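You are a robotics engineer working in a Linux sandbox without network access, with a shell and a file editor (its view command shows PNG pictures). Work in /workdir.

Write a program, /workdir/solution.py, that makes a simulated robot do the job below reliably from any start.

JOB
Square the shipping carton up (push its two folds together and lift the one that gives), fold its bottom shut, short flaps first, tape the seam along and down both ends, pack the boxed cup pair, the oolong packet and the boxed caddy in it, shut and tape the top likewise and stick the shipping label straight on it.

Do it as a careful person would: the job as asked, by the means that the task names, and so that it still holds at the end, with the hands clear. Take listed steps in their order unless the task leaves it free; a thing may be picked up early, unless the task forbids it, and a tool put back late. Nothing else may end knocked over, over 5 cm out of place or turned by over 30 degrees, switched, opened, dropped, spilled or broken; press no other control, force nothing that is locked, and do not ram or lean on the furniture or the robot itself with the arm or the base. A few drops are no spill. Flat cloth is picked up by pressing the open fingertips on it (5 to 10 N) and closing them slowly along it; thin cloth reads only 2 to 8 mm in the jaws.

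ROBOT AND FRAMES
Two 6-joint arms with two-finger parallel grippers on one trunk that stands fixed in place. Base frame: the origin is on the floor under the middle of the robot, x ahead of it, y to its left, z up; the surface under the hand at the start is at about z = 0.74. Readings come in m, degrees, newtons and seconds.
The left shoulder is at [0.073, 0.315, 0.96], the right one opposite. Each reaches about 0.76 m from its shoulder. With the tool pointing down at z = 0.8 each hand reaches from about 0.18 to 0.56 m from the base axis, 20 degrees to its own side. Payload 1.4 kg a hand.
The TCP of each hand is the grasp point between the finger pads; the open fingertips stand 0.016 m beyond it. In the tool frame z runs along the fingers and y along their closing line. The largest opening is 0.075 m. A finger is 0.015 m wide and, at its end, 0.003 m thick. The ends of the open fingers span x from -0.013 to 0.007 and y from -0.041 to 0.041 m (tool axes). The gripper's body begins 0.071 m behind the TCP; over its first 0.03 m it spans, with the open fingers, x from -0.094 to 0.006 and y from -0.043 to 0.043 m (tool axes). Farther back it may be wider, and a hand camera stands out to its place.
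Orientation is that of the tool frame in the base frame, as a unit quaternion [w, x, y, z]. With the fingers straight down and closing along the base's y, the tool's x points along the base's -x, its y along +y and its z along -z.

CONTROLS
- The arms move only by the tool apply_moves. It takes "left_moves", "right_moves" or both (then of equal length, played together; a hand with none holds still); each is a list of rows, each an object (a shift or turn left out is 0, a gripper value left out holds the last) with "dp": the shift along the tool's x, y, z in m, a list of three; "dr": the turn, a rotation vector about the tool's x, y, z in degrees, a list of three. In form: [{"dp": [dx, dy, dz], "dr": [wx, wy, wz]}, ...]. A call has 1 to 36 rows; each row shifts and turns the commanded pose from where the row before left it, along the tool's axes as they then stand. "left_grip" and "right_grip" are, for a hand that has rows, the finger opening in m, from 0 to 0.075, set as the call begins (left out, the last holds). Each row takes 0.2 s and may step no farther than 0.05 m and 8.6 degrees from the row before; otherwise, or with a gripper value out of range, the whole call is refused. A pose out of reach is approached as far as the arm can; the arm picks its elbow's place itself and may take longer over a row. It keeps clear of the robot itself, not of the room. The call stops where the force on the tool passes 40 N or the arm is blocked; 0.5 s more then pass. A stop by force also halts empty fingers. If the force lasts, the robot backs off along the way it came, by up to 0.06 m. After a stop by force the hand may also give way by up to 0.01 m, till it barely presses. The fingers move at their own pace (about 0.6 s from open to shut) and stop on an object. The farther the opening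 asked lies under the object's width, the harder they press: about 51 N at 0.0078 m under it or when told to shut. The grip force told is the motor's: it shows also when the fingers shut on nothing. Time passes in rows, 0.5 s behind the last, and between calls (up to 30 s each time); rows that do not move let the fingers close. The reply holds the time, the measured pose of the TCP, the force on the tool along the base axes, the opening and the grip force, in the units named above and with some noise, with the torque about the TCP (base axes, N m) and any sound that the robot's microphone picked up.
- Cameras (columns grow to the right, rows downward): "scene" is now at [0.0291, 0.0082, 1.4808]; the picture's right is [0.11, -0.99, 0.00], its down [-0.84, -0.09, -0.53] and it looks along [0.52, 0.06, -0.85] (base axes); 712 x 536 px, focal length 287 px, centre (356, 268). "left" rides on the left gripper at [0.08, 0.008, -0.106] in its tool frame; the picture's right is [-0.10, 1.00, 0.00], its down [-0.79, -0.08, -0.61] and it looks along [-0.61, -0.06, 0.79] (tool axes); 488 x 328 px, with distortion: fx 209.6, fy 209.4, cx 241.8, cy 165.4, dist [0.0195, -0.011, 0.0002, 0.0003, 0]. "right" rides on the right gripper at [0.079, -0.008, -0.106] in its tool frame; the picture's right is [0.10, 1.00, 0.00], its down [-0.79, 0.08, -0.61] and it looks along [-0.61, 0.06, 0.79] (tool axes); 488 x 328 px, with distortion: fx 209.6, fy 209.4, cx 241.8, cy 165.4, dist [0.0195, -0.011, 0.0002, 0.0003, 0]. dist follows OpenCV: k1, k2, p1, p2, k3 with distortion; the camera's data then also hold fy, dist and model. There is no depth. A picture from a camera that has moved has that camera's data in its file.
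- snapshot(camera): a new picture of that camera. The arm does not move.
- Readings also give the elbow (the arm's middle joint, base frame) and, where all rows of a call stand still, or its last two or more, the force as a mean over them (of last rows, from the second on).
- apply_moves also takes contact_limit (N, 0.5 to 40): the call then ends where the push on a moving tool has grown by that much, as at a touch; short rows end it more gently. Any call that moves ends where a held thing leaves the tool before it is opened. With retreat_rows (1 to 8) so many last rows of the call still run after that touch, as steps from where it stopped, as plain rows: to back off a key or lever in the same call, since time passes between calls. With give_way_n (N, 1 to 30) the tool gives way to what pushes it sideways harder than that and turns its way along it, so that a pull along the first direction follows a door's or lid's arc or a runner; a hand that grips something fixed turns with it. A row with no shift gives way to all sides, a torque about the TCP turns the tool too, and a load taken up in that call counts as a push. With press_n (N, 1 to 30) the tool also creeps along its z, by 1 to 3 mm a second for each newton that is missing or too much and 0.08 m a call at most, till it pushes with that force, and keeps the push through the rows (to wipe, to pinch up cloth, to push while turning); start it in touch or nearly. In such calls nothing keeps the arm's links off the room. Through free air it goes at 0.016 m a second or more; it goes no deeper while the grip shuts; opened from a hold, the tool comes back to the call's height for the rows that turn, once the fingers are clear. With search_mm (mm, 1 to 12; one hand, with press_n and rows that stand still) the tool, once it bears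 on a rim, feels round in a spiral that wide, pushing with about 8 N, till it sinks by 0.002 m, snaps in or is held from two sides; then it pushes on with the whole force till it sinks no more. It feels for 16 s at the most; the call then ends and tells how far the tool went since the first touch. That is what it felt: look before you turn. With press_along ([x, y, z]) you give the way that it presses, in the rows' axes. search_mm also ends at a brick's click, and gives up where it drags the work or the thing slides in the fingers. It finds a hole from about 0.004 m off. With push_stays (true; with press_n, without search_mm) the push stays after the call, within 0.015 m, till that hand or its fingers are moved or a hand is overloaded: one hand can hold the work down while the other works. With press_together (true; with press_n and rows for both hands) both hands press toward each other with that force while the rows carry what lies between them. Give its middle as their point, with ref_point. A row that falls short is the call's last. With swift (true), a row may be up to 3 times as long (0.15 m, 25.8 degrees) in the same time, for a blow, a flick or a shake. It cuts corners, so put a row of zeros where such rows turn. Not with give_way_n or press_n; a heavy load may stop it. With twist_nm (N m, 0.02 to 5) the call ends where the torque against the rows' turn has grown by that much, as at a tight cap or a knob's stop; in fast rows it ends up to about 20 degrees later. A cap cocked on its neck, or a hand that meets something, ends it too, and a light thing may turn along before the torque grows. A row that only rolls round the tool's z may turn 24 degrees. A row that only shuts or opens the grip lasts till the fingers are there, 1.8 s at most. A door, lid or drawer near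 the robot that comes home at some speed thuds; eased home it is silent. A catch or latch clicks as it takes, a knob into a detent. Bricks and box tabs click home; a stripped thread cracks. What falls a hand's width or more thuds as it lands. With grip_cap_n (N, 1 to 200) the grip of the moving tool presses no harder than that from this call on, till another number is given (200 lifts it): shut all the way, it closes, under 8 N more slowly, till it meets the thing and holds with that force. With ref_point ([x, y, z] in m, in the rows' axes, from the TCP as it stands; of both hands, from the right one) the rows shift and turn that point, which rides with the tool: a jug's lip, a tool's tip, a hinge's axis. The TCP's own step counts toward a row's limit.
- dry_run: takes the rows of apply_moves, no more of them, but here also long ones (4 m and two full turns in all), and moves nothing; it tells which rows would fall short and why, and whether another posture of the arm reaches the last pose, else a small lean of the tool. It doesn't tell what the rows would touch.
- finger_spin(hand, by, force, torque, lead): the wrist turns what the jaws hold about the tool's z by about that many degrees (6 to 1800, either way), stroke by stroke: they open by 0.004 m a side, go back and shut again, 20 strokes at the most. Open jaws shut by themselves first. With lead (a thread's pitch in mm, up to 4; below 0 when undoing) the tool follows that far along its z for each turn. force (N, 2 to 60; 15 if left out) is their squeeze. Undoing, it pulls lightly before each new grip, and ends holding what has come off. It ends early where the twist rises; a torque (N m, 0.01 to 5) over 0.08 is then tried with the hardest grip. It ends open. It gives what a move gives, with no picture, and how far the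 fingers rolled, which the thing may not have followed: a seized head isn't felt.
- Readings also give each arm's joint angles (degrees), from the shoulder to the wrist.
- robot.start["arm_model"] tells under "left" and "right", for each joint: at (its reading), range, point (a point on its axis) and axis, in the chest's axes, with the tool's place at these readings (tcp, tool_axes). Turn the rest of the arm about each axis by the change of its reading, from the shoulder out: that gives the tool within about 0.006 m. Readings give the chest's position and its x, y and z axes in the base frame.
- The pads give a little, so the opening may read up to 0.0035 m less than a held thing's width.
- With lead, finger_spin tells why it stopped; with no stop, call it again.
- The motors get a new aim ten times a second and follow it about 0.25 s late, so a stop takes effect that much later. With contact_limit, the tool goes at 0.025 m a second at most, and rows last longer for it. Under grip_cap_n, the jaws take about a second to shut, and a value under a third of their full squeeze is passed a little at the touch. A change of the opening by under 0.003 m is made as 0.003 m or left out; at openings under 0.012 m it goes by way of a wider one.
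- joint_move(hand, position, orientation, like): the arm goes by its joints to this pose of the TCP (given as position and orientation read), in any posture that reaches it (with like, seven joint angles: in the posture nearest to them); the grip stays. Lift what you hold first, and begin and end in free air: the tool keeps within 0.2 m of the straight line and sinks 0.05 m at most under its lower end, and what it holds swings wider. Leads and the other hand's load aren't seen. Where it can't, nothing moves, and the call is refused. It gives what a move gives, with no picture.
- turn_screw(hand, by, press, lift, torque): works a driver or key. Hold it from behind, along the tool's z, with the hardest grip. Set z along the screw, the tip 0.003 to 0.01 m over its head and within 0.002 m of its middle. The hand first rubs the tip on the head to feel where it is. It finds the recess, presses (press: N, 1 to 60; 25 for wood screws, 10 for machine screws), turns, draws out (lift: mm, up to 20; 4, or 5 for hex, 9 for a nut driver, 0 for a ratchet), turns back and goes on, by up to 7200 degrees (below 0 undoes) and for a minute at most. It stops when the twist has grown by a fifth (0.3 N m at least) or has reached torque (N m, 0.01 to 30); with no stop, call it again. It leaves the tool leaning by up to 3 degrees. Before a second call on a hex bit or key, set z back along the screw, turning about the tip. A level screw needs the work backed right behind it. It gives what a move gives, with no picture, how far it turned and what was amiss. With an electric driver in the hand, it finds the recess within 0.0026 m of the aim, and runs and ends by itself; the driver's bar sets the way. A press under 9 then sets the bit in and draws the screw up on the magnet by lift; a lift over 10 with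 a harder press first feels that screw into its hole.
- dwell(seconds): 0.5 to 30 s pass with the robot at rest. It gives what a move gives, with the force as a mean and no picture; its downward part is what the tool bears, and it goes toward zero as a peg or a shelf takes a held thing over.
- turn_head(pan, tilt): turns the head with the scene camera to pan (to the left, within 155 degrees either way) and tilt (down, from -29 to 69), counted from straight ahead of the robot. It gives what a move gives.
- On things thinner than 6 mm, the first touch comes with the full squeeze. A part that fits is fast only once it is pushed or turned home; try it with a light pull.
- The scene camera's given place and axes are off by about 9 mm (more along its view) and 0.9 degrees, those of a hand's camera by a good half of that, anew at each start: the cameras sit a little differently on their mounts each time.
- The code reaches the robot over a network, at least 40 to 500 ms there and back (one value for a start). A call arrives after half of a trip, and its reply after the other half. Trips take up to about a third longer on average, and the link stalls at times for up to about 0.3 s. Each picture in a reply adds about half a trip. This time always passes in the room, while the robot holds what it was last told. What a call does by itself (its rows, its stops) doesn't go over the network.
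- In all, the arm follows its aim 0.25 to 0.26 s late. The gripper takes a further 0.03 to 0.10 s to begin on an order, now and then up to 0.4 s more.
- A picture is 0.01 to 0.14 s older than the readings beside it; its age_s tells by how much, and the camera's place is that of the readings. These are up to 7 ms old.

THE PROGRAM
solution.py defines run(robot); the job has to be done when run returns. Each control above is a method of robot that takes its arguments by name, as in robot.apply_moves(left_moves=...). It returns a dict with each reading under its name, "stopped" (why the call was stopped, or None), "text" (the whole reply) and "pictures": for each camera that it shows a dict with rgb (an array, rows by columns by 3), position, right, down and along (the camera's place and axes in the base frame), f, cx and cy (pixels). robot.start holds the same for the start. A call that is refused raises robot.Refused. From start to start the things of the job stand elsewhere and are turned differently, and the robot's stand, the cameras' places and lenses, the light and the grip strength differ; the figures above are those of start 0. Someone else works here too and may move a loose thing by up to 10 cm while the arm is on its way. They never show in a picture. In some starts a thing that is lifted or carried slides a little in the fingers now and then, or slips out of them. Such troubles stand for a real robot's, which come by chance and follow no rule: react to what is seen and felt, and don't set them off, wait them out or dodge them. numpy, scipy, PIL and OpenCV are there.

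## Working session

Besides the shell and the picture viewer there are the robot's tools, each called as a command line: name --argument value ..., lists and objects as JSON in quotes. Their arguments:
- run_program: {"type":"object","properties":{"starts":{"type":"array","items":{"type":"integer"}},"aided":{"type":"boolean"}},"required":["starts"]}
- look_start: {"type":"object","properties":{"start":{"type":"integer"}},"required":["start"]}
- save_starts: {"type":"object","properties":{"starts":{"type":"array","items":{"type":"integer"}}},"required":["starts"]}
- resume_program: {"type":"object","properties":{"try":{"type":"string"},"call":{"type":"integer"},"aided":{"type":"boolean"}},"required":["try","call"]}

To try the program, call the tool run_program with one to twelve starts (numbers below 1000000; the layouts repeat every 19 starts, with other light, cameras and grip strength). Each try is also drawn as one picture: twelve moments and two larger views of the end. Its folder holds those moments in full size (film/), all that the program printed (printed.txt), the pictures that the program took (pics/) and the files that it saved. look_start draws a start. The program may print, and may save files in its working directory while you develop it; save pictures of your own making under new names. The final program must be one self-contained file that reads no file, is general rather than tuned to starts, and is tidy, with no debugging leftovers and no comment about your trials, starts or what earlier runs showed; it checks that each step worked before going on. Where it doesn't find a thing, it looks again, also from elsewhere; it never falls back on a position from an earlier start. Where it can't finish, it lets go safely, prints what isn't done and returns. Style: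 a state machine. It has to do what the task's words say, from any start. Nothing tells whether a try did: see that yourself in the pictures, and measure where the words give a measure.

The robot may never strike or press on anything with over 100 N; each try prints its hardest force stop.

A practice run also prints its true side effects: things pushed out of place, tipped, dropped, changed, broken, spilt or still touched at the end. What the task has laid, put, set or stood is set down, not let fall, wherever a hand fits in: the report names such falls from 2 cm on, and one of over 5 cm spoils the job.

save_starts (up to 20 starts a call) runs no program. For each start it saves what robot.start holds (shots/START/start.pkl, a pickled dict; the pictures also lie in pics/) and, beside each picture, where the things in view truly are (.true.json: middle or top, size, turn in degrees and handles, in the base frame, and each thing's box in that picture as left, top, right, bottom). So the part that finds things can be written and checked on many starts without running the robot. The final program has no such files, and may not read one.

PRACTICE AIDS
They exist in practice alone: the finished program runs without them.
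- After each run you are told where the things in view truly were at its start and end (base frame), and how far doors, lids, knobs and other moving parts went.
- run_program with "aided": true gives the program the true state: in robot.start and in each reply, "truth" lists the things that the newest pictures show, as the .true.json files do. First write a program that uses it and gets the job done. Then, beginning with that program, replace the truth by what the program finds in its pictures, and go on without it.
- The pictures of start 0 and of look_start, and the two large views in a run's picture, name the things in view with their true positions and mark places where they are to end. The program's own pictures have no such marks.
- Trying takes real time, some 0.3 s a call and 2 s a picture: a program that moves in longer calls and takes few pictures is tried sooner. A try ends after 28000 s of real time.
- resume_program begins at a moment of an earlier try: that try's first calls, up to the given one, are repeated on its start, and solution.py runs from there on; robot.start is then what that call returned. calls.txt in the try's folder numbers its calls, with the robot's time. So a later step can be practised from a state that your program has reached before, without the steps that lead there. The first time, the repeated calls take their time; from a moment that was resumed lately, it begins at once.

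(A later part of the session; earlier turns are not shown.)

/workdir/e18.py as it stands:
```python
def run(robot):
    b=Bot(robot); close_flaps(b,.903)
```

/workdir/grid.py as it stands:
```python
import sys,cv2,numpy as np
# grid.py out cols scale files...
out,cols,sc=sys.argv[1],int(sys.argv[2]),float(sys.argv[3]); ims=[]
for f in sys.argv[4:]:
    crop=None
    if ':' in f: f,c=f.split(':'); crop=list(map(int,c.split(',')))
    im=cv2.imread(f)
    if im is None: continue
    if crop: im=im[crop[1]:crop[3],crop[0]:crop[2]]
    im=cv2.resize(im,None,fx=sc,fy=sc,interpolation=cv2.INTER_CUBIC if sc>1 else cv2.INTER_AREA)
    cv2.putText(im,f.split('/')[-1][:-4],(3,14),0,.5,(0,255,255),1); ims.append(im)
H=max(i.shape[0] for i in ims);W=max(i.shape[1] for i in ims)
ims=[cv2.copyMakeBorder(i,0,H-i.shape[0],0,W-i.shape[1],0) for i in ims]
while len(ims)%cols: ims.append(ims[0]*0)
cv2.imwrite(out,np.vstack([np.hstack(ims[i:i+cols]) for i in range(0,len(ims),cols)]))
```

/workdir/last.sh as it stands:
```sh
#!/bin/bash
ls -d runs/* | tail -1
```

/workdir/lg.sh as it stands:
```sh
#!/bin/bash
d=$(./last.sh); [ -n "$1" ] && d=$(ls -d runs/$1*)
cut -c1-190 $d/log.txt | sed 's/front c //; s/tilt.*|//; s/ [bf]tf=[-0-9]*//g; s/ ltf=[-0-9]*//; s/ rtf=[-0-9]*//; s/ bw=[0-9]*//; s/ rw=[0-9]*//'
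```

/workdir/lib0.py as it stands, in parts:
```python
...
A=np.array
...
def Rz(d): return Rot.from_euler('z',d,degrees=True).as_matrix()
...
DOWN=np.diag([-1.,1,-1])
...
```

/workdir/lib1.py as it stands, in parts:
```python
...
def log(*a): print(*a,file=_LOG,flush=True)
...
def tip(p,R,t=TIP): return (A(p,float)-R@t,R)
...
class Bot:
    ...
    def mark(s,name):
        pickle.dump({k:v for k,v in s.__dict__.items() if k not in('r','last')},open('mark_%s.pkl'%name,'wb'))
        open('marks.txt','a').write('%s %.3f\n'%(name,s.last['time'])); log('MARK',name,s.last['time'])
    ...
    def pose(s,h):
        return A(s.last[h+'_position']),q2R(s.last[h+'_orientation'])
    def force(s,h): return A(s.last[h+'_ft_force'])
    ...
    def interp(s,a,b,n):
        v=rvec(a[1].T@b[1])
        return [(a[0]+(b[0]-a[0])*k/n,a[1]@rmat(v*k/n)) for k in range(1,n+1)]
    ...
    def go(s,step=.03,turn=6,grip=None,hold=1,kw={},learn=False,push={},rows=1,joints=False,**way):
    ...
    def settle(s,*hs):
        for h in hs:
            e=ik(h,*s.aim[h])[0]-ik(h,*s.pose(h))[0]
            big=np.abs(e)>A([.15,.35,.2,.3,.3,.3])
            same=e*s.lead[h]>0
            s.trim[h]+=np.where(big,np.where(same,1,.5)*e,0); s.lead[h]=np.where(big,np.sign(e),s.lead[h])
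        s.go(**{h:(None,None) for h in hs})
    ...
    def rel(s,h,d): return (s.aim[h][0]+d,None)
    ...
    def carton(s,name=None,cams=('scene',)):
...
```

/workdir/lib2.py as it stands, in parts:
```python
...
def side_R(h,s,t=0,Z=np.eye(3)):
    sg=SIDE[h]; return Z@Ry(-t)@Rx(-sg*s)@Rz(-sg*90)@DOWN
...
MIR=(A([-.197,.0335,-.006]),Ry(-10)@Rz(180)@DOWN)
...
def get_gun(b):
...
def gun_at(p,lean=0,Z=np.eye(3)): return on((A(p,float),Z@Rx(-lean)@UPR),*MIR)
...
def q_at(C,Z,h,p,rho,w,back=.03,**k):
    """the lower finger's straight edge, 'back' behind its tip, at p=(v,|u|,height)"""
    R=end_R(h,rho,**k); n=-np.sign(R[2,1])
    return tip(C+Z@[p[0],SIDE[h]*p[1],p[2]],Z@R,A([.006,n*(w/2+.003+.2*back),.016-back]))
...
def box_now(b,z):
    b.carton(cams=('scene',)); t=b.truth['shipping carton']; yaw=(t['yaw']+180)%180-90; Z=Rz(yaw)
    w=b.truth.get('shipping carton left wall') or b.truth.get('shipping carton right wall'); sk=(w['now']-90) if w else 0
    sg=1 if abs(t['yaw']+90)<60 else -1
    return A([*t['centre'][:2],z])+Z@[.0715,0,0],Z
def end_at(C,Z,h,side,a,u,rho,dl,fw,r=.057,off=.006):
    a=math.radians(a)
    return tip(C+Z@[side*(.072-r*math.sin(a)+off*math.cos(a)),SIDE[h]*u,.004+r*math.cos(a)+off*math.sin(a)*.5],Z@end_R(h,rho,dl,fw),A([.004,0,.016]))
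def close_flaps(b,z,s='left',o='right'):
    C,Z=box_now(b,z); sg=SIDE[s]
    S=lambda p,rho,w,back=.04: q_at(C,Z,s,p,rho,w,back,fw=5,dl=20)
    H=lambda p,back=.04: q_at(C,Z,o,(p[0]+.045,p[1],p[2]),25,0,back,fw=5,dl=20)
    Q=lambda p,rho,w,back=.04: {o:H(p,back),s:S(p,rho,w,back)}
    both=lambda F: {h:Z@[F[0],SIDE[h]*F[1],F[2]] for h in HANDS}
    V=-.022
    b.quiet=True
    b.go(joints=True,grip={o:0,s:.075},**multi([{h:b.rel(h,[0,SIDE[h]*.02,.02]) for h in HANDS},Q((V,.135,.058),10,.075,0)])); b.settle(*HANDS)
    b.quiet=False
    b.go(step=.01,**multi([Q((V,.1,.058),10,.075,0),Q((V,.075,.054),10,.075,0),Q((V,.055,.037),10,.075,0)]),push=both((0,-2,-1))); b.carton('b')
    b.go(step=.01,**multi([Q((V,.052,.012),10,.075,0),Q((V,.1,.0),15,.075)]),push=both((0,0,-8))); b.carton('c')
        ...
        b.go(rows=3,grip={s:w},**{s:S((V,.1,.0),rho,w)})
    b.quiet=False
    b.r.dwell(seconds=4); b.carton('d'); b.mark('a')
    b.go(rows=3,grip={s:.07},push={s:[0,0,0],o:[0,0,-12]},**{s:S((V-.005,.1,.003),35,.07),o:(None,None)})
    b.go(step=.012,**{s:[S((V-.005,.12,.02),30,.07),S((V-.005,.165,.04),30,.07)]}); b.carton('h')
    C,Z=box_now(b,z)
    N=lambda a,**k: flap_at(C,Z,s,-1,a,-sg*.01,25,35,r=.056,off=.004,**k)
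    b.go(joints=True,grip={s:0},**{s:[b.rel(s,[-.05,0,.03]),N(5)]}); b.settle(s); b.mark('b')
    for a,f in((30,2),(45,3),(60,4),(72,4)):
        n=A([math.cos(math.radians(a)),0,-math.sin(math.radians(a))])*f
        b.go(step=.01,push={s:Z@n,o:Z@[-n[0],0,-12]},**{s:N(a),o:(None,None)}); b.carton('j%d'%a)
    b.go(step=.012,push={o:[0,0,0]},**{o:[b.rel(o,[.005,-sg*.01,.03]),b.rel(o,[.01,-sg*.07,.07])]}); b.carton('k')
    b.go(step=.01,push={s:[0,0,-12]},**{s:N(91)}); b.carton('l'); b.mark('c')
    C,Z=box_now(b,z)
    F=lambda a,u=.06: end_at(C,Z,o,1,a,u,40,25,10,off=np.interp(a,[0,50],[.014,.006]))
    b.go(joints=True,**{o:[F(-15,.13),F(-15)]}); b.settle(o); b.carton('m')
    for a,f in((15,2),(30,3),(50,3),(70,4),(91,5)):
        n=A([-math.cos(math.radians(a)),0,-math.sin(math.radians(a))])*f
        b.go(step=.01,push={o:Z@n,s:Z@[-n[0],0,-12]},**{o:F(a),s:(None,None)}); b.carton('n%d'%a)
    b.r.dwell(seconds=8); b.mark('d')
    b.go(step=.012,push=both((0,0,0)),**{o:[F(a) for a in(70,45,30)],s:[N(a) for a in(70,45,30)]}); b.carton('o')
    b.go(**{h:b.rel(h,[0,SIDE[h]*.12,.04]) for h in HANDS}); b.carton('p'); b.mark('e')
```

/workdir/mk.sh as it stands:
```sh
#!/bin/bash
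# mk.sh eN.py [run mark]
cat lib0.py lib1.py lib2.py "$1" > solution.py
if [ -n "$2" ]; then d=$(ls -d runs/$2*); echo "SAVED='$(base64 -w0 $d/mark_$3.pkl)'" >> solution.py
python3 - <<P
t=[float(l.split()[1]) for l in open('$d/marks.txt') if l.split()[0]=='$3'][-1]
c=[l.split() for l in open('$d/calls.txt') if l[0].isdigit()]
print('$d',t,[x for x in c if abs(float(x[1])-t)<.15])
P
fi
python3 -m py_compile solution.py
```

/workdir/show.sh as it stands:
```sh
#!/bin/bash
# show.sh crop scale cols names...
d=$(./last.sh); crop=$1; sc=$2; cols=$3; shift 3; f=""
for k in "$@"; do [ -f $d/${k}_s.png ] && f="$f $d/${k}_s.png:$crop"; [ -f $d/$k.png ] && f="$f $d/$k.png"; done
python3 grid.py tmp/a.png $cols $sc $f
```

```bash
cd /workdir && ./lg.sh | tail -70; ./show.sh 250,130,470,340 1.1 7 b c d h j45 j72 k l m n30 n50 n91 o p
```

```text
   CARTON None [0.358, 0.029, 0.859] yaw -92.0  fbf=0 lbf=0 lw=86 rbf=0
t78.8 l [0.3741 0.0948 0.9621] e [4 4 4] [-0.2 -1.1  1.1] F [-1.1  7.2  6.3] w 0.0745
t78.8 r [ 0.4594 -0.051   0.9586] e [10 -9  7] [ 0.2 -1.9 -2. ] F [ 0.3 -6.   4. ] w 0.0
   CARTON b [0.371, 0.013, 0.859] yaw -86.0  bbf=-4 fbf=-3 lbf=44 lw=98 rbf=38
t80.9 l [0.3687 0.0919 0.9122] e [ 1 -4  0] [-0.1 -3.  -0.9] F [-0.2 -1.4  9. ] w 0.0745
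t80.9 r [ 0.4506 -0.049   0.904 ] e [ 6 -1  0] [-0.5 -1.3 -0.8] F [0.3 0.4 9.8] w 0.0
   CARTON c [0.369, 0.015, 0.859] yaw -84.0  bbf=-1 fbf=-1 lbf=107 lw=92 rbf=105
MARK p 80.9
   CARTON d [0.375, 0.016, 0.859] yaw -84.0  bbf=-1 fbf=53 lbf=95 lw=92 rbf=105
MARK a 86.5
t93.1 l [0.369  0.0866 0.9388] e [-5 -6 11] [-2.3 -0.2 -1.1] F [ 1.4 -0.8  1.7] w 0.0695
t93.1 r [ 0.4558 -0.0493  0.9024] e [11 -2 -2] [-0.6 -3.6 -0.8] F [ 1.7  0.  13.6] w 0.0
t95.5 l [0.3744 0.1588 0.9585] e [ 1  1 -3] [ 0.4 -0.  -0. ] F [-2.5 -1.6 -0.1] w 0.0699
   CARTON h [0.377, 0.016, 0.859] yaw -85.0  bbf=-1 fbf=26 lbf=78 lw=92 rbf=105
   CARTON None [0.377, 0.016, 0.859] yaw -85.0  bbf=-1 fbf=26 lbf=78 lw=92 rbf=105
t100.2 l [0.3677 0.0089 0.9777] e [ 1 -3  5] [-2.1 -0.7  0.5] F [ 2.2 -1.3 -0.5] w 0.0
t101.3 l [0.3692 0.0111 0.9735] e [ 2 -1  0] [-0.9 -0.9  0.8] F [-1.7  1.9 -1.4] w 0.0
MARK b 101.3
t102.7 l [0.3868 0.0142 0.9664] e [-4  0  0] [-0.6  0.1 -0. ] F [-6.5  4.   2.1] w 0.0
t102.7 r [ 0.4536 -0.0491  0.9025] e [ 9 -2 -2] [-0.3 -3.3 -0.6] F [ 1.4 -0.2 14.9] w 0.0
   CARTON j30 [0.377, 0.016, 0.859] yaw -85.0  bbf=-1 fbf=28 lbf=78 lw=92 rbf=105
t104.0 l [0.3939 0.0131 0.9651] e [-9 -2  7] [-1.1  0.6 -0.9] F [-9.5  4.6  6.1] w 0.0
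t104.0 r [ 0.4568 -0.0496  0.9021] e [12 -2 -2] [-0.6 -3.9 -1.2] F [ 4.3  1.6 11.5] w 0.0
   CARTON j45 [0.382, 0.015, 0.86] yaw -85.0  bbf=-1 fbf=30 lbf=79 lw=92 rbf=105
t105.2 l [0.4058 0.0129 0.9597] e [-7 -3 13] [-1.7 -0.3 -0.4] F [-7.9  3.4 10.9] w 0.0
t105.2 r [ 0.4572 -0.0501  0.9007] e [12 -3 -4] [-0.8 -3.9 -1.3] F [ 4.2  2.7 11.1] w 0.0
   CARTON j60 [0.392, 0.015, 0.859] yaw -86.0  bbf=-1 fbf=34 lbf=80 lw=92 rbf=105
t106.5 l [0.4143 0.0133 0.9513] e [-4 -3 15] [-1.7 -0.7 -0.2] F [-6.2  4.5 11.8] w 0.0
t106.5 r [ 0.4578 -0.0505  0.9007] e [13 -3 -4] [-0.8 -4.  -1.4] F [ 1.5  1.5 11.3] w 0.0
   CARTON j72 [0.392, 0.015, 0.859] yaw -86.0  bbf=-1 fbf=48 lbf=83 lw=92 rbf=105
t109.4 r [ 0.4586 -0.1201  0.9723] e [ 4 -3 -2] [-0.3 -0.4 -0.5] F [ 0.8  1.7 -1.7] w 0.0
   CARTON k [0.405, 0.012, 0.859] yaw -98.0  bbf=-1 fbf=48 lbf=84 lw=92 rbf=93
t110.7 l [0.4244 0.0049 0.9248] e [  3 -12   7] [-3.1 -1.6 -0.7] F [-0.4 -0.9 14.1] w 0.0
   CARTON l [0.401, 0.012, 0.859] yaw -98.0  bbf=-1 fbf=90 lbf=90 lw=92 rbf=90
MARK c 110.7
   CARTON None [0.401, 0.012, 0.859] yaw -98.0  bbf=-1 fbf=90 lbf=90 lw=92 rbf=90
t113.3 r [ 0.5617 -0.0828  0.9738] e [1 2 4] [ 0.  -0.5  0. ] F [-4.2  0.3 -1.5] w 0.0
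t114.3 r [ 0.5647 -0.0866  0.9735] e [ 4 -2  4] [ 0.1 -0.8 -0.7] F [0.1 0.2 1.3] w 0.0
   CARTON m [0.401, 0.012, 0.859] yaw -98.0  bbf=-1 fbf=90 lbf=90 lw=92 rbf=90
t116.0 r [ 0.5369 -0.0882  0.9643] e [ 7 -8 -9] [-1.1 -0.1 -1.4] F [ 6.9 -1.9 -1.5] w 0.0
t116.0 l [0.4255 0.0051 0.9252] e [  4 -12   7] [-3.2 -1.8 -0.6] F [-2.4 -1.5 15.9] w 0.0
   CARTON n15 [0.401, 0.012, 0.859] yaw -98.0  bbf=8 fbf=90 lbf=90 lw=92 rbf=90
t117.2 r [ 0.5274 -0.0884  0.9628] e [ 15 -10  -5] [-1.3 -2.4 -2.4] F [ 8.9 -1.6 -0.4] w 0.0
t117.2 l [0.4256 0.0051 0.9252] e [  4 -12   7] [-3.2 -1.8 -0.6] F [-3.9  0.1 16.3] w 0.0
   CARTON n30 [0.401, 0.012, 0.859] yaw -98.0  bbf=16 fbf=90 lbf=90 lw=92 rbf=90
t118.7 r [ 0.5126 -0.0865  0.9569] e [ 19 -11   1] [-1.1 -3.7 -2.8] F [ 9.2 -1.9  2.2] w 0.0
t118.7 l [0.4251 0.005  0.9252] e [  3 -12   7] [-3.4 -1.8 -0.7] F [-3.3  0.4 16.5] w 0.0
   CARTON n50 [0.401, 0.012, 0.859] yaw -98.0  bbf=30 fbf=90 lbf=90 lw=92 rbf=90
t120.3 r [ 0.5049 -0.0855  0.9511] e [ 23 -12  12] [-0.8 -5.8 -3.4] F [ 6.5 -1.4  5.6] w 0.0
t120.3 l [0.4247 0.005  0.9249] e [  3 -12   7] [-3.2 -1.6 -0.8] F [-3.3  0.1 15. ] w 0.0
   CARTON n70 [0.401, 0.012, 0.859] yaw -98.0  bbf=39 fbf=90 lbf=90 lw=92 rbf=90
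t121.8 r [ 0.5079 -0.0841  0.941 ] e [ 31 -11  22] [ 0.2 -8.4 -3.7] F [ 3.1 -2.9  9. ] w 0.0
t121.8 l [0.4242 0.0049 0.9247] e [  2 -12   7] [-3.3 -1.5 -0.8] F [-1.   0.2 15. ] w 0.0
   CARTON n91 [0.401, 0.012, 0.859] yaw -98.0  bbf=43 fbf=90 lbf=90 lw=92 rbf=90
MARK d 121.8
t132.8 r [ 0.5153 -0.0803  0.9699] e [ 2 -2  2] [-0.1 -0.9 -0.6] F [-3.8 -0.6 -1.2] w 0.0
t132.8 l [0.4133 0.0071 0.9681] e [0 0 1] [-0.6  0.2  1.4] F [ 3.2 -1.4 -0.2] w 0.0
   CARTON o [0.394, 0.021, 0.859] yaw -102.0  bbf=23 fbf=51 lbf=85 lw=91 rbf=87
t134.7 l [0.4189 0.1278 1.0073] e [5 1 1] [-0.3 -0.8  1.1] F [ 0.2  1.  -1.6] w 0.0
t134.7 r [ 0.5175 -0.2028  1.0085] e [ 5 -5  0] [-0.3 -0.7 -0.8] F [-3.6  1.4 -0.9] w 0.0
   CARTON p [0.394, 0.021, 0.859] yaw -102.0  bbf=23 fbf=51 lbf=85 lw=91 rbf=87
MARK e 134.7
```

View /workdir/tmp/a.png

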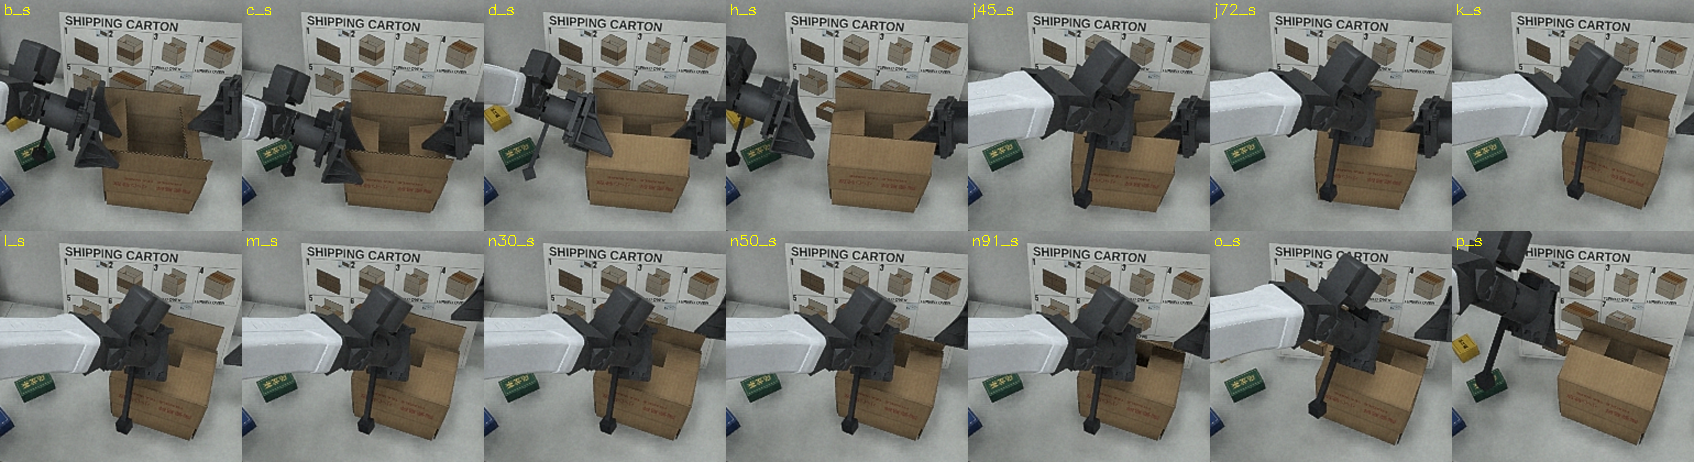

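```bash
cd /workdir && python3 - <<'E'
s=open('lib2.py').read()
a=s.index("    for a,f in((30,2)"); e=s.index("    b.r.dwell(seconds=8); b.mark('d')")
s=s[:a]+'''    fold(b,C,Z,s,-1,N,25,76)
    b.go(step=.012,push={o:[0,0,0]},**{o:[b.rel(o,[.005,-sg*.01,.03]),b.rel(o,[.01,-sg*.07,.07])]}); b.carton('k')
    b.go(step=.01,push={s:[0,0,-12]},**{s:N(91)}); b.carton('l'); b.mark('c')
    C,Z=box_now(b,z)
    F=lambda a,u=.06: end_at(C,Z,o,1,a,u,40,25,10,r=.06,off=np.interp(a,[0,50],[.014,.006]))
    b.go(joints=True,**{o:[F(-15,.13),F(-15)]}); b.settle(o); b.carton('m')
    fold(b,C,Z,o,1,F,0,86)
'''+s[e:]
s=s.replace("def close_flaps(",'''def fold(b,C,Z,h,side,pose,a,end):
    o='left' if h=='right' else 'right'; b.quiet=True
    b.go(step=.008,**{h:pose(a)}); P0=b.pose(o)[0]; F=6; aim=a
    for k in range(14):
        aim=max(aim,min(a+14,end+6)); t=math.radians(a+8); n=A([-side*math.cos(t),0,-math.sin(t)])*F
        b.go(step=.006,rows=2,push={h:Z@n,o:Z@[-n[0]*1.1,0,-14]},**{h:pose(aim),o:(None,None)})
        p=b.pose(h)[0]; aa=np.arange(-10,100,2.); slide=(b.pose(o)[0]-P0)*[1,1,0]
        d=A([np.linalg.norm(((p-slide*.5-pose(x)[0])@Z)[[0,2]]) for x in aa]); new=aa[d.argmin()]
        b.carton(); log('      fold aim %d est %d off %.3f F %.1f'%(aim,new,d.min(),F),b.force(h),slide)
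        if new>=end or b.cut: break
        F=np.clip(F+np.clip((aim-new-3)*.25,-1.5,2),4,15); a=new
    b.quiet=False
def close_flaps(''')
s=s.replace("H=lambda p,back=.04: q_at(C,Z,o,(p[0]+.045,p[1],p[2]),25,0,back,fw=5,dl=20)","H=lambda p,back=.04: q_at(C,Z,o,(p[0]+.052,p[1],p[2]),20,0,back,fw=5,dl=20)")
open('lib2.py','w').write(s)
E
./mk.sh e18.py 015 b
```

```text
runs/015_start2 68.0 [['59', '68.0', 's', 'apply_moves'], ['60', '68.1', 's', 'snapshot']]
```

resume_program --try "015_start2" --call 60 --aided true

```text
start 2: the program ran to its end; ended at 154 s after 76 calls; force stops 0; side effects: none; picture: runs/034_start2/film.png
truly, at the start (base frame, m): shipping carton middle [0.451, 0.109, 0.742], turned -90.0 degrees; boxed cup pair middle [0.312, 0.384, 0.759], turned -35.0 degrees; shipping carton inside top [0.408, 0.109, 0.813], turned -90.0 degrees; oolong packet middle [0.453, 0.318, 0.757], turned 132.0 degrees; boxed caddy middle [0.554, 0.417, 0.76], turned -129.0 degrees; shipping label middle [0.628, -0.335, 0.815], turned -90.0 degrees; shipping carton back bottom flap middle [0.366, -0.03, 0.751], turned to 0.0 degrees (shut 90.0, open 0.0); millstone lid middle [0.345, 0.51, 0.752], turned 90.0 degrees; shipping carton back wall middle [0.45, -0.031, 0.751], turned to 178.0 degrees (shut 90.0, open 0.0); shipping carton front bottom flap middle [0.367, 0.109, 0.742], turned to 0.0 degrees (shut 90.0, open 0.0); millstone bowl middle [0.475, 0.524, 0.771], turned -30.0 degrees; shipping carton left bottom flap middle [0.371, 0.14, 0.748], turned to 0.0 degrees (shut 90.0, open 0.0); shipping carton left wall middle [0.451, 0.139, 0.748], turned to 2.0 degrees (shut 90.0, open 0.0); infuser basket middle [0.335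, 0.6, 0.758], turned 90.0 degrees; shipping carton back top flap middle [0.534, -0.031, 0.751], turned to 0.0 degrees (shut 90.0, open 0.0); shipping carton left top flap middle [0.531, 0.139, 0.748], turned to 0.0 degrees (shut 90.0, open 0.0)
truly, at the end (base frame, m): shipping carton middle [0.413, 0.013, 0.859], turned -105.0 degrees; boxed cup pair middle [0.312, 0.384, 0.759], turned -35.0 degrees; shipping carton inside top [0.482, -0.005, 0.901], turned -105.0 degrees; oolong packet middle [0.453, 0.318, 0.757], turned 132.0 degrees; boxed caddy middle [0.554, 0.417, 0.76], turned -129.0 degrees; shipping label middle [0.628, -0.335, 0.815], turned -90.0 degrees; shipping carton left bottom flap middle [0.502, 0.061, 0.904], turned to 88.5 degrees (shut 90.0, open 0.0); shipping carton front bottom flap middle [0.44, 0.006, 0.929], turned to 52.8 degrees (shut 90.0, open 0.0); shipping carton left wall middle [0.51, 0.096, 0.859], turned to 92.3 degrees (shut 90.0, open 0.0); shipping carton right bottom flap middle [0.464, -0.066, 0.904], turned to 88.6 degrees (shut 90.0, open 0.0); shipping carton right wall middle [0.456, -0.101, 0.859], turned to 92.3 degrees (shut 90.0, open 0.0); shipping carton back bottom flap middle [0.526, -0.012, 0.93], turned to 50.5 degrees (shut 90.0, open 0.0); shipping carton left top flap middle [0.51, 0.095, 0.779], turned to 1.0 degrees (shut 90.0, open 0.0); shipping carton back wall middle [0.553, -0.019, 0.859], turned to 87.7 degrees (shut 90.0, open 0.0); shipping carton front top flap middle [0.414, 0.013, 0.775], turned to 1.4 degrees (shut 90.0, open 0.0); red tape gun middle [0.422, -0.293, 0.769], turned -2.0 degrees
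truly, parts that move: shipping carton back bottom flap turns from 90 (shut) to 0 (open) degrees: 0 at the start, -6.7 to 89.5 on the way, 50.5 at the end; shipping carton back wall turns from 90 (shut) to 0 (open) degrees: 178 at the start, 79.5 to 178 on the way, 87.7 at the end; shipping carton front bottom flap turns from 90 (shut) to 0 (open) degrees: 0 at the start, -4.5 to 90.3 on the way, 52.8 at the end; shipping carton left bottom flap turns from 90 (shut) to 0 (open) degrees: 0 at the start, 0 to 107.9 on the way, 88.5 at the end; shipping carton left wall turns from 90 (shut) to 0 (open) degrees: 2 at the start, 2 to 100.5 on the way, 92.3 at the end; shipping carton back top flap turns from 90 (shut) to 0 (open) degrees: 0 at the start, -0.2 to 2.9 on the way, 2.9 at the end; shipping carton left top flap turns from 90 (shut) to 0 (open) degrees: 0 at the start, 0 to 1.1 on the way, 1 at the end; shipping carton right wall turns from 90 (shut) to 0 (open) degrees: 86.1 at the start, 86.1 to 100.5 on the way, 92.3 at the end
```

```bash
cd /workdir && ./lg.sh | grep -v '^t' | tail -70; ./show.sh 250,130,470,340 1.1 7 c d k l m o p
```

```text
   CARTON None [0.358, 0.029, 0.859] yaw -92.0  fbf=0 lbf=0 lw=86 rbf=0
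   CARTON b [0.373, 0.009, 0.859] yaw -84.0  bbf=-6 fbf=-4 lbf=42 lw=100 rbf=34
   CARTON c [0.371, 0.012, 0.859] yaw -81.0  bbf=-1 fbf=-1 lbf=107 lw=92 rbf=106
MARK p 80.9
   CARTON d [0.375, 0.013, 0.859] yaw -82.0  bbf=-1 fbf=54 lbf=98 lw=92 rbf=106
MARK a 86.5
   CARTON h [0.379, 0.013, 0.859] yaw -82.0  bbf=-1 fbf=27 lbf=78 lw=92 rbf=106
   CARTON None [0.379, 0.013, 0.859] yaw -82.0  bbf=-1 fbf=27 lbf=78 lw=92 rbf=106
MARK b 101.3
   CARTON None [0.381, 0.014, 0.859] yaw -82.0  bbf=-1 fbf=30 lbf=79 lw=92 rbf=106
      fold aim 39 est 34 off 0.001 F 6.0 [-10.1   2.6   5.3] [-0.0047  0.0015 -0.    ]
   CARTON None [0.383, 0.014, 0.859] yaw -83.0  bbf=-1 fbf=34 lbf=80 lw=92 rbf=106
      fold aim 48 est 40 off 0.002 F 6.5 [-10.4   2.7   9. ] [-0.0039  0.0013 -0.    ]
   CARTON None [0.383, 0.014, 0.859] yaw -83.0  bbf=-1 fbf=50 lbf=84 lw=92 rbf=106
      fold aim 54 est 52 off 0.002 F 7.8 [-6.1  1.1  6.5] [-0.0043  0.0013 -0.    ]
   CARTON None [0.383, 0.015, 0.859] yaw -83.0  bbf=-1 fbf=53 lbf=85 lw=92 rbf=106
      fold aim 66 est 56 off 0.001 F 7.5 [-8.4  2.7 14. ] [-0.0032  0.0012 -0.    ]
   CARTON None [0.383, 0.015, 0.859] yaw -83.0  bbf=-1 fbf=53 lbf=85 lw=92 rbf=106
      fold aim 70 est 58 off 0.001 F 9.2 [-10.1   2.6  16. ] [-0.0027  0.0011 -0.    ]
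   CARTON None [0.384, 0.015, 0.859] yaw -83.0  bbf=-1 fbf=53 lbf=85 lw=92 rbf=106
      fold aim 72 est 58 off 0.001 F 11.2 [-10.5   3.1  20.1] [-0.0031  0.0008 -0.    ]
   CARTON None [0.385, 0.015, 0.859] yaw -84.0  bbf=-1 fbf=53 lbf=85 lw=92 rbf=106
      fold aim 72 est 62 off 0.002 F 13.2 [-10.4   2.4  19.9] [-0.0031  0.0009 -0.    ]
   CARTON None [0.385, 0.015, 0.859] yaw -84.0  bbf=-1 fbf=53 lbf=85 lw=92 rbf=106
      fold aim 76 est 64 off 0.003 F 15.0 [-11.6   2.4  24.3] [-0.0029  0.0007 -0.    ]
   CARTON None [0.385, 0.015, 0.859] yaw -84.0  bbf=-1 fbf=53 lbf=85 lw=92 rbf=106
      fold aim 78 est 64 off 0.003 F 15.0 [-11.1   4.   22.8] [-0.0021  0.0005 -0.    ]
   CARTON None [0.386, 0.015, 0.859] yaw -84.0  bbf=-1 fbf=53 lbf=85 lw=92 rbf=106
      fold aim 78 est 64 off 0.003 F 15.0 [-11.9   3.4  23.1] [-0.0019  0.0004 -0.    ]
   CARTON None [0.386, 0.015, 0.858] yaw -84.0  bbf=-1 fbf=53 lbf=85 lw=92 rbf=106
      fold aim 78 est 64 off 0.003 F 15.0 [-11.5   3.5  23. ] [-0.0019  0.0004 -0.    ]
   CARTON None [0.386, 0.015, 0.858] yaw -84.0  bbf=-1 fbf=53 lbf=85 lw=92 rbf=106
      fold aim 78 est 64 off 0.003 F 15.0 [-10.7   2.9  22.9] [-0.0018  0.0003 -0.    ]
   CARTON None [0.386, 0.015, 0.858] yaw -84.0  bbf=-1 fbf=53 lbf=85 lw=92 rbf=106
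      fold aim 78 est 64 off 0.002 F 15.0 [-10.7   3.1  23.1] [-0.002   0.0003 -0.    ]
   CARTON None [0.386, 0.015, 0.858] yaw -84.0  bbf=-1 fbf=53 lbf=85 lw=92 rbf=106
      fold aim 78 est 64 off 0.002 F 15.0 [-10.6   3.   23.6] [-0.0019  0.0003 -0.    ]
   CARTON k [0.406, 0.017, 0.859] yaw -104.0  bbf=-1 fbf=90 lbf=90 lw=92 rbf=90
   CARTON l [0.406, 0.017, 0.859] yaw -104.0  bbf=-1 fbf=90 lbf=90 lw=92 rbf=90
MARK c 124.8
   CARTON None [0.406, 0.017, 0.859] yaw -104.0  bbf=-1 fbf=90 lbf=90 lw=92 rbf=90
   CARTON m [0.406, 0.017, 0.859] yaw -104.0  bbf=-1 fbf=90 lbf=90 lw=92 rbf=90
   CARTON None [0.406, 0.017, 0.859] yaw -104.0  bbf=17 fbf=90 lbf=90 lw=92 rbf=90
      fold aim 14 est 20 off 0.006 F 6.0 [ 8.  -2.3  0.9] [0.0025 0.     0.    ]
   CARTON None [0.406, 0.017, 0.859] yaw -104.0  bbf=30 fbf=90 lbf=90 lw=92 rbf=90
      fold aim 34 est 34 off 0.007 F 4.5 [ 9.1 -0.8  1.1] [ 0.0015  0.0003 -0.    ]
   CARTON None [0.406, 0.017, 0.859] yaw -104.0  bbf=34 fbf=90 lbf=90 lw=92 rbf=90
      fold aim 48 est 38 off 0.007 F 4.0 [ 9.  -0.3  1.7] [ 0.0008  0.0003 -0.    ]
   CARTON None [0.406, 0.017, 0.859] yaw -104.0  bbf=40 fbf=90 lbf=90 lw=92 rbf=90
      fold aim 52 est 44 off 0.008 F 5.8 [8.8 1.1 2.2] [ 0.0011  0.0004 -0.    ]
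   CARTON None [0.406, 0.017, 0.859] yaw -104.0  bbf=53 fbf=90 lbf=90 lw=92 rbf=90
      fold aim 58 est 56 off 0.007 F 7.0 [ 6.  -1.1  3.9] [0.0017 0.0005 0.    ]
   CARTON None [0.406, 0.017, 0.859] yaw -104.0  bbf=79 fbf=90 lbf=90 lw=92 rbf=90
      fold aim 70 est 78 off 0.002 F 6.8 [3.1 0.6 4.5] [ 0.0041  0.0014 -0.    ]
  >> stopped in row 5 (left hand): the arm was blocked (hand on something outside); the commanded pose is now the measured one
   CARTON None [0.407, 0.016, 0.859] yaw -104.0  bbf=89 fbf=88 lbf=89 lw=92 rbf=89
      fold aim 92 est 88 off 0.002 F 5.2 [-0.6 -1.   1.8] [ 0.0072 -0.0015  0.    ]
MARK d 140.7
   CARTON o [0.413, 0.013, 0.859] yaw -105.0  bbf=50 fbf=52 lbf=88 lw=92 rbf=88
   CARTON p [0.413, 0.013, 0.859] yaw -105.0  bbf=50 fbf=52 lbf=88 lw=92 rbf=88
MARK e 154.1
```

View /workdir/tmp/a.png

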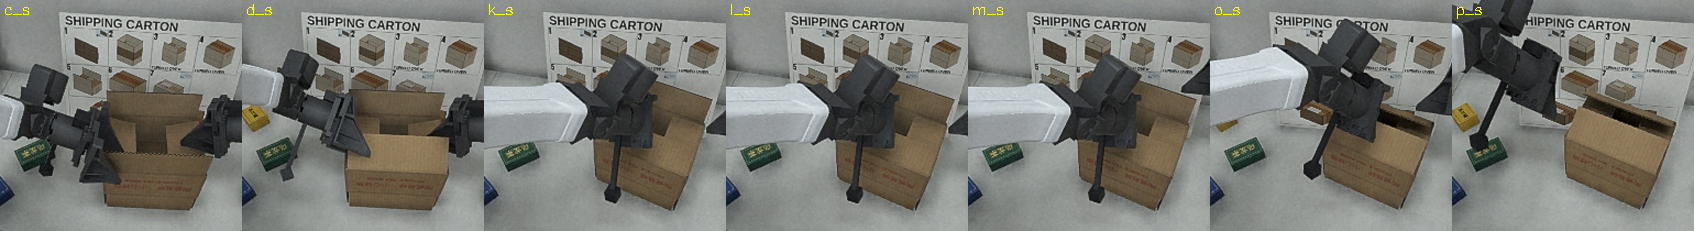

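```bash
cd /workdir && cat >> lib2.py <<'E'
def bridge(b,C,Z,u=.055,F=15):
    B=lambda z,s=38: tip(C+Z@[0,u,z],Rz(8)@side_R('left',s,12,Z) if 0 else side_R('left',s,12,Z))
    b.go(joints=True,grip={'left':.07},left=B(.075)); b.settle('left')
    b.go(step=.008,left=B(.032),push={'left':[0,0,-3]}); b.carton()
    b.go(step=.006,left=B(.018),grip={'left':.05},push={'left':[0,0,-9]}); b.carton()
    b.go(step=.006,left=B(.006),grip={'left':.035},push={'left':[0,0,-F]}); b.carton('bridge')
E
cat > e21.py <<'E'
def run(robot):
    b=Bot(robot); b.quiet=True
    b.go(joints=True,right=([.36,-.25,.95],DOWN))
    get_gun(b)
    b.go(joints=True,right=gun_at([.40,-.22,.88]))
    b.quiet=False
    C,Z=box_now(b,.903); bridge(b,C,Z)
    C,Z=box_now(b,.903); b.v['CZ']=C,Z
    b.go(right=gun_at(C+Z@[0,-.15,-.045],0,Z)); b.settle('right'); b.carton('a',('scene','right','left'))
    b.mark('a')
E
./mk.sh e21.py 034 e
```

```text
runs/034_start2 154.1 [['135', '154.1', 's', 'apply_moves'], ['136', '154.2', 's', 'snapshot']]
```

resume_program --try "034_start2" --call 136 --aided true

```text
start 2: the program ran to its end; ended at 211 s after 40 calls; force stops 0; side effects: pc carton back bottom is still touched; pc carton front bottom is still touched; pc gun is still touched; picture: runs/035_start2/film.png
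truly, at the start (base frame, m): shipping carton middle [0.451, 0.109, 0.742], turned -90.0 degrees; boxed cup pair middle [0.312, 0.384, 0.759], turned -35.0 degrees; shipping carton inside top [0.408, 0.109, 0.813], turned -90.0 degrees; oolong packet middle [0.453, 0.318, 0.757], turned 132.0 degrees; boxed caddy middle [0.554, 0.417, 0.76], turned -129.0 degrees; shipping label middle [0.628, -0.335, 0.815], turned -90.0 degrees; shipping carton back bottom flap middle [0.366, -0.03, 0.751], turned to 0.0 degrees (shut 90.0, open 0.0); millstone lid middle [0.345, 0.51, 0.752], turned 90.0 degrees; shipping carton back wall middle [0.45, -0.031, 0.751], turned to 178.0 degrees (shut 90.0, open 0.0); shipping carton front bottom flap middle [0.367, 0.109, 0.742], turned to 0.0 degrees (shut 90.0, open 0.0); millstone bowl middle [0.475, 0.524, 0.771], turned -30.0 degrees; shipping carton left bottom flap middle [0.371, 0.14, 0.748], turned to 0.0 degrees (shut 90.0, open 0.0); shipping carton left wall middle [0.451, 0.139, 0.748], turned to 2.0 degrees (shut 90.0, open 0.0); infuser basket middle [0.335, 0.6, 0.758], turned 90.0 degrees; shipping carton back top flap middle [0.534, -0.031, 0.751], turned to 0.0 degrees (shut 90.0, open 0.0); shipping carton left top flap middle [0.531, 0.139, 0.748], turned to 0.0 degrees (shut 90.0, open 0.0)
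truly, at the end (base frame, m): shipping carton middle [0.419, 0.012, 0.859], turned -106.0 degrees; boxed cup pair middle [0.312, 0.384, 0.759], turned -35.0 degrees; shipping carton inside top [0.488, -0.008, 0.901], turned -106.0 degrees; oolong packet middle [0.453, 0.318, 0.757], turned 132.0 degrees; boxed caddy middle [0.554, 0.417, 0.76], turned -129.0 degrees; shipping label middle [0.628, -0.335, 0.815], turned -90.0 degrees; shipping carton left bottom flap middle [0.508, 0.059, 0.903], turned to 90.0 degrees (shut 90.0, open 0.0); shipping carton front bottom flap middle [0.453, 0.002, 0.907], turned to 90.3 degrees (shut 90.0, open 0.0); shipping carton left wall middle [0.516, 0.093, 0.859], turned to 92.4 degrees (shut 90.0, open 0.0); shipping carton back bottom flap middle [0.524, -0.012, 0.911], turned to 83.9 degrees (shut 90.0, open 0.0); red tape gun middle [0.433, -0.202, 1.004], turned -3.0 degrees; shipping carton back wall middle [0.558, -0.021, 0.859], turned to 87.6 degrees (shut 90.0, open 0.0); shipping carton right bottom flap middle [0.469, -0.068, 0.903], turned to 90.0 degrees (shut 90.0, open 0.0); shipping carton left top flap middle [0.516, 0.093, 0.779], turned to 1.0 degrees (shut 90.0, open 0.0); carton leaflet middle [0.656, 0.065, 0.886], turned -84.0 degrees; shipping carton front top flap middle [0.418, 0.012, 0.775], turned to -0.4 degrees (shut 90.0, open 0.0)
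truly, parts that move: shipping carton back bottom flap turns from 90 (shut) to 0 (open) degrees: 0 at the start, -6.7 to 89.5 on the way, 83.9 at the end; shipping carton back wall turns from 90 (shut) to 0 (open) degrees: 178 at the start, 79.5 to 178 on the way, 87.6 at the end; shipping carton front bottom flap turns from 90 (shut) to 0 (open) degrees: 0 at the start, -4.5 to 90.3 on the way, 90.3 at the end; shipping carton left bottom flap turns from 90 (shut) to 0 (open) degrees: 0 at the start, 0 to 107.9 on the way, 90 at the end; shipping carton left wall turns from 90 (shut) to 0 (open) degrees: 2 at the start, 2 to 100.5 on the way, 92.4 at the end; shipping carton back top flap turns from 90 (shut) to 0 (open) degrees: 0 at the start, -0.2 to 8.8 on the way, 1.3 at the end; shipping carton left top flap turns from 90 (shut) to 0 (open) degrees: 0 at the start, 0 to 1.1 on the way, 1 at the end; shipping carton right wall turns from 90 (shut) to 0 (open) degrees: 86.1 at the start, 86.1 to 100.5 on the way, 92.4 at the end
```

```bash
cd /workdir && ./lg.sh | tail -24; d=$(./last.sh); tail -5 $d/printed.txt; python3 grid.py tmp/a.png 3 1.1 $d/a_s.png:180,80,620,400 $d/a_r.png $d/a_l.png
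```

```text
    red tape gun {'centre': [0.422, -0.292, 0.769], 'size': [0.307, 0.125, 0.058], 'yaw': -2.0, 'tilt': 0, 'foot_top_z': [0.74, 0.798], 'handles': [[0.328, -0.306, 0.769]]}
    red tape gun {'centre': [0.403, -0.283, 0.769], 'size': [0.307, 0.125, 0.058], 'yaw': -57.0, 'tilt': 0, 'foot_top_z': [0.74, 0.798], 'handles': [[0.337, -0.214, 0.769]]}
   CARTON None [0.413, 0.013, 0.859] yaw -105.0  bbf=50 fbf=52 lbf=88 lw=92 rbf=88
t202.1 l [0.4975 0.0588 0.9806] e [ 0 -1 -8] [1.3 0.3 0.7] F [-5.4  1.5 -1.9] w 0.0699
t203.1 l [0.4979 0.0583 0.9932] e [ 1 -2  5] [ 0.1 -0.6 -0.4] F [-1.9  0.  -2.5] w 0.0699
t205.0 l [0.4962 0.0589 0.9459] e [-1 -1  0] [ 0.1 -0.1 -0.8] F [ 2.6 -0.8  5. ] w 0.0699
   CARTON None [0.413, 0.013, 0.859] yaw -105.0  bbf=57 fbf=73 lbf=88 lw=92 rbf=89
t206.5 l [0.4959 0.0592 0.9305] e [-1 -1 -1] [ 0.1  0.1 -0.7] F [ 2.6 -0.3 12. ] w 0.0498
   CARTON None [0.416, 0.012, 0.859] yaw -106.0  bbf=78 fbf=90 lbf=90 lw=92 rbf=90
t208.0 l [0.4917 0.0601 0.9238] e [-6  0  4] [-0.4  1.  -0.8] F [ 0.1  1.6 22.9] w 0.035
   CARTON bridge [0.418, 0.012, 0.859] yaw -106.0  bbf=84 fbf=90 lbf=90 lw=92 rbf=90
   CARTON None [0.418, 0.012, 0.859] yaw -106.0  bbf=84 fbf=90 lbf=90 lw=92 rbf=90
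t209.6 r [ 0.4439 -0.1833  1.0554] e [2 2 0] [ 0.3 -0.3  0.6] F [-2.8 -2.  -5.5] w 0.0217
t210.5 r [ 0.4435 -0.1865  1.0564] e [ 2 -1  1] [ 0.3 -0.5 -0.5] F [-1.9 -1.2 -5.5] w 0.0217
   CARTON a [0.419, 0.012, 0.859] yaw -106.0  bbf=83 fbf=90 lbf=90 lw=92 rbf=90
MARK a 210.5
```

View /workdir/tmp/a.png

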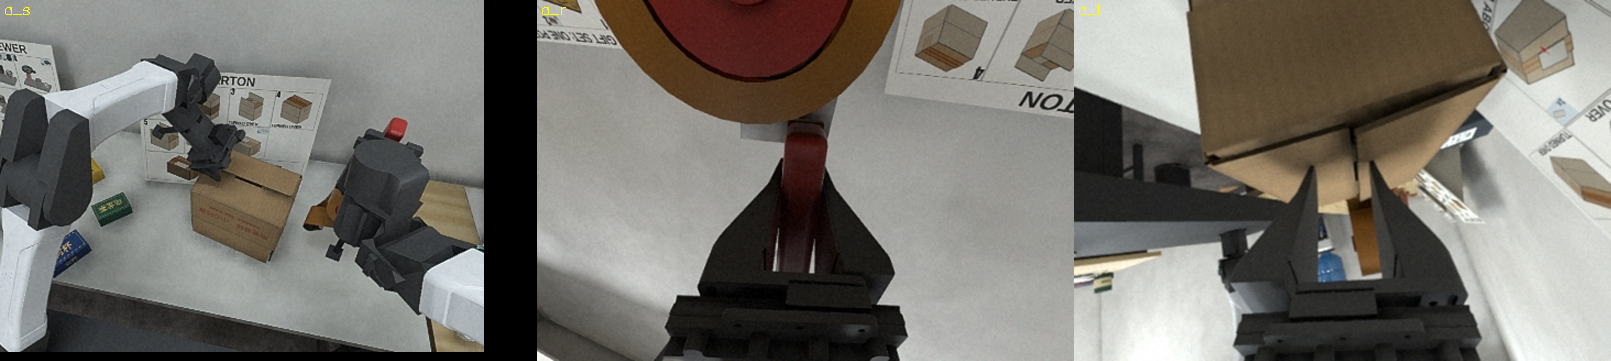

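```bash
cd /workdir && cat > e22.py <<'E'
def run(robot):
    b=Bot(robot); C,Z=b.v['CZ']; W=4.5
    G=lambda u,z,lean=0: gun_at(C+Z@[0,u,z],lean,Z)
    b.at['right']=MIR[1].T@(-MIR[0])
    def pf(F,ang):
        t=math.radians(ang); return {'right':Z@[0,F*math.cos(t),-F*math.sin(t)]+[0,0,W]}
    def tr():
        for n,t in b.truth.items():
            if 'tape' in n: log('     ',n,{k:v for k,v in t.items() if k not in('name','box','size')})
    b.go(step=.006,right=G(-.1145,-.045)); b.go(rows=3,hold=4,right=(None,None),push=pf(4,0)); b.carton('b'); tr()
    b.go(step=.006,right=G(-.1145,-.0),push=pf(4,0)); b.carton('c'); tr()
    b.go(step=.004,right=[G(-.102-.0125*math.cos(t),.005+.0125*math.sin(t)) for t in np.radians([0,30,60,90])],push=pf(6,90)); b.carton('d'); tr()
    b.go(step=.006,right=G(-.06,.0175),push=pf(9,90)); b.carton('e',('scene','left')); tr()
    b.go(step=.006,right=G(-.02,.0175),push=pf(9,90)); b.carton('f',('scene','left')); tr()
    b.mark('a')
E
./mk.sh e22.py 035 a
```

```text
runs/035_start2 210.5 [['173', '210.5', 's', 'apply_moves'], ['174', '210.6', 's', 'snapshot']]
```

resume_program --try "035_start2" --call 174 --aided true

```text
start 2: the program ran to its end; ended at 225 s after 13 calls; force stops 0; side effects: pc carton front bottom is still touched; pc gun is still touched; picture: runs/036_start2/film.png
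truly, at the start (base frame, m): shipping carton middle [0.451, 0.109, 0.742], turned -90.0 degrees; boxed cup pair middle [0.312, 0.384, 0.759], turned -35.0 degrees; shipping carton inside top [0.408, 0.109, 0.813], turned -90.0 degrees; oolong packet middle [0.453, 0.318, 0.757], turned 132.0 degrees; boxed caddy middle [0.554, 0.417, 0.76], turned -129.0 degrees; shipping label middle [0.628, -0.335, 0.815], turned -90.0 degrees; shipping carton back bottom flap middle [0.366, -0.03, 0.751], turned to 0.0 degrees (shut 90.0, open 0.0); millstone lid middle [0.345, 0.51, 0.752], turned 90.0 degrees; shipping carton back wall middle [0.45, -0.031, 0.751], turned to 178.0 degrees (shut 90.0, open 0.0); shipping carton front bottom flap middle [0.367, 0.109, 0.742], turned to 0.0 degrees (shut 90.0, open 0.0); millstone bowl middle [0.475, 0.524, 0.771], turned -30.0 degrees; shipping carton left bottom flap middle [0.371, 0.14, 0.748], turned to 0.0 degrees (shut 90.0, open 0.0); shipping carton left wall middle [0.451, 0.139, 0.748], turned to 2.0 degrees (shut 90.0, open 0.0); infuser basket middle [0.335, 0.6, 0.758], turned 90.0 degrees; shipping carton back top flap middle [0.534, -0.031, 0.751], turned to 0.0 degrees (shut 90.0, open 0.0); shipping carton left top flap middle [0.531, 0.139, 0.748], turned to 0.0 degrees (shut 90.0, open 0.0)
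truly, at the end (base frame, m): shipping carton middle [0.419, 0.012, 0.859], turned -106.0 degrees; boxed cup pair middle [0.312, 0.384, 0.759], turned -35.0 degrees; shipping carton inside top [0.488, -0.008, 0.901], turned -106.0 degrees; oolong packet middle [0.453, 0.318, 0.757], turned 132.0 degrees; boxed caddy middle [0.554, 0.417, 0.76], turned -129.0 degrees; shipping label middle [0.628, -0.335, 0.815], turned -90.0 degrees; shipping carton left bottom flap middle [0.508, 0.059, 0.903], turned to 90.0 degrees (shut 90.0, open 0.0); shipping carton front bottom flap middle [0.453, 0.002, 0.907], turned to 90.4 degrees (shut 90.0, open 0.0); shipping carton left wall middle [0.516, 0.093, 0.859], turned to 92.6 degrees (shut 90.0, open 0.0); shipping carton back bottom flap middle [0.524, -0.011, 0.907], turned to 89.7 degrees (shut 90.0, open 0.0); red tape gun middle [0.466, -0.086, 1.063], turned -42.0 degrees; shipping carton back wall middle [0.559, -0.021, 0.859], turned to 87.4 degrees (shut 90.0, open 0.0); shipping carton right bottom flap middle [0.469, -0.068, 0.903], turned to 90.0 degrees (shut 90.0, open 0.0); shipping carton left top flap middle [0.516, 0.093, 0.779], turned to 1.0 degrees (shut 90.0, open 0.0); carton leaflet middle [0.656, 0.065, 0.886], turned -84.0 degrees; shipping carton front top flap middle [0.418, 0.012, 0.775], turned to -0.5 degrees (shut 90.0, open 0.0)
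truly, parts that move: shipping carton back bottom flap turns from 90 (shut) to 0 (open) degrees: 0 at the start, 0 to 89.7 on the way, 89.7 at the end; shipping carton back wall turns from 90 (shut) to 0 (open) degrees: 178 at the start, 87.4 to 178 on the way, 87.4 at the end; shipping carton front bottom flap turns from 90 (shut) to 0 (open) degrees: 0 at the start, 0 to 90.4 on the way, 90.4 at the end; shipping carton left bottom flap turns from 90 (shut) to 0 (open) degrees: 0 at the start, 0 to 90 on the way, 90 at the end; shipping carton left wall turns from 90 (shut) to 0 (open) degrees: 2 at the start, 2 to 92.6 on the way, 92.6 at the end; shipping carton back top flap turns from 90 (shut) to 0 (open) degrees: 0 at the start, 0 to 0 on the way, 0 at the end; shipping carton left top flap turns from 90 (shut) to 0 (open) degrees: 0 at the start, 0 to 1 on the way, 1 at the end; shipping carton right bottom flap turns from 90 (shut) to 0 (open) degrees: 88.6 at the start, 88.6 to 90 on the way, 90 at the end
```

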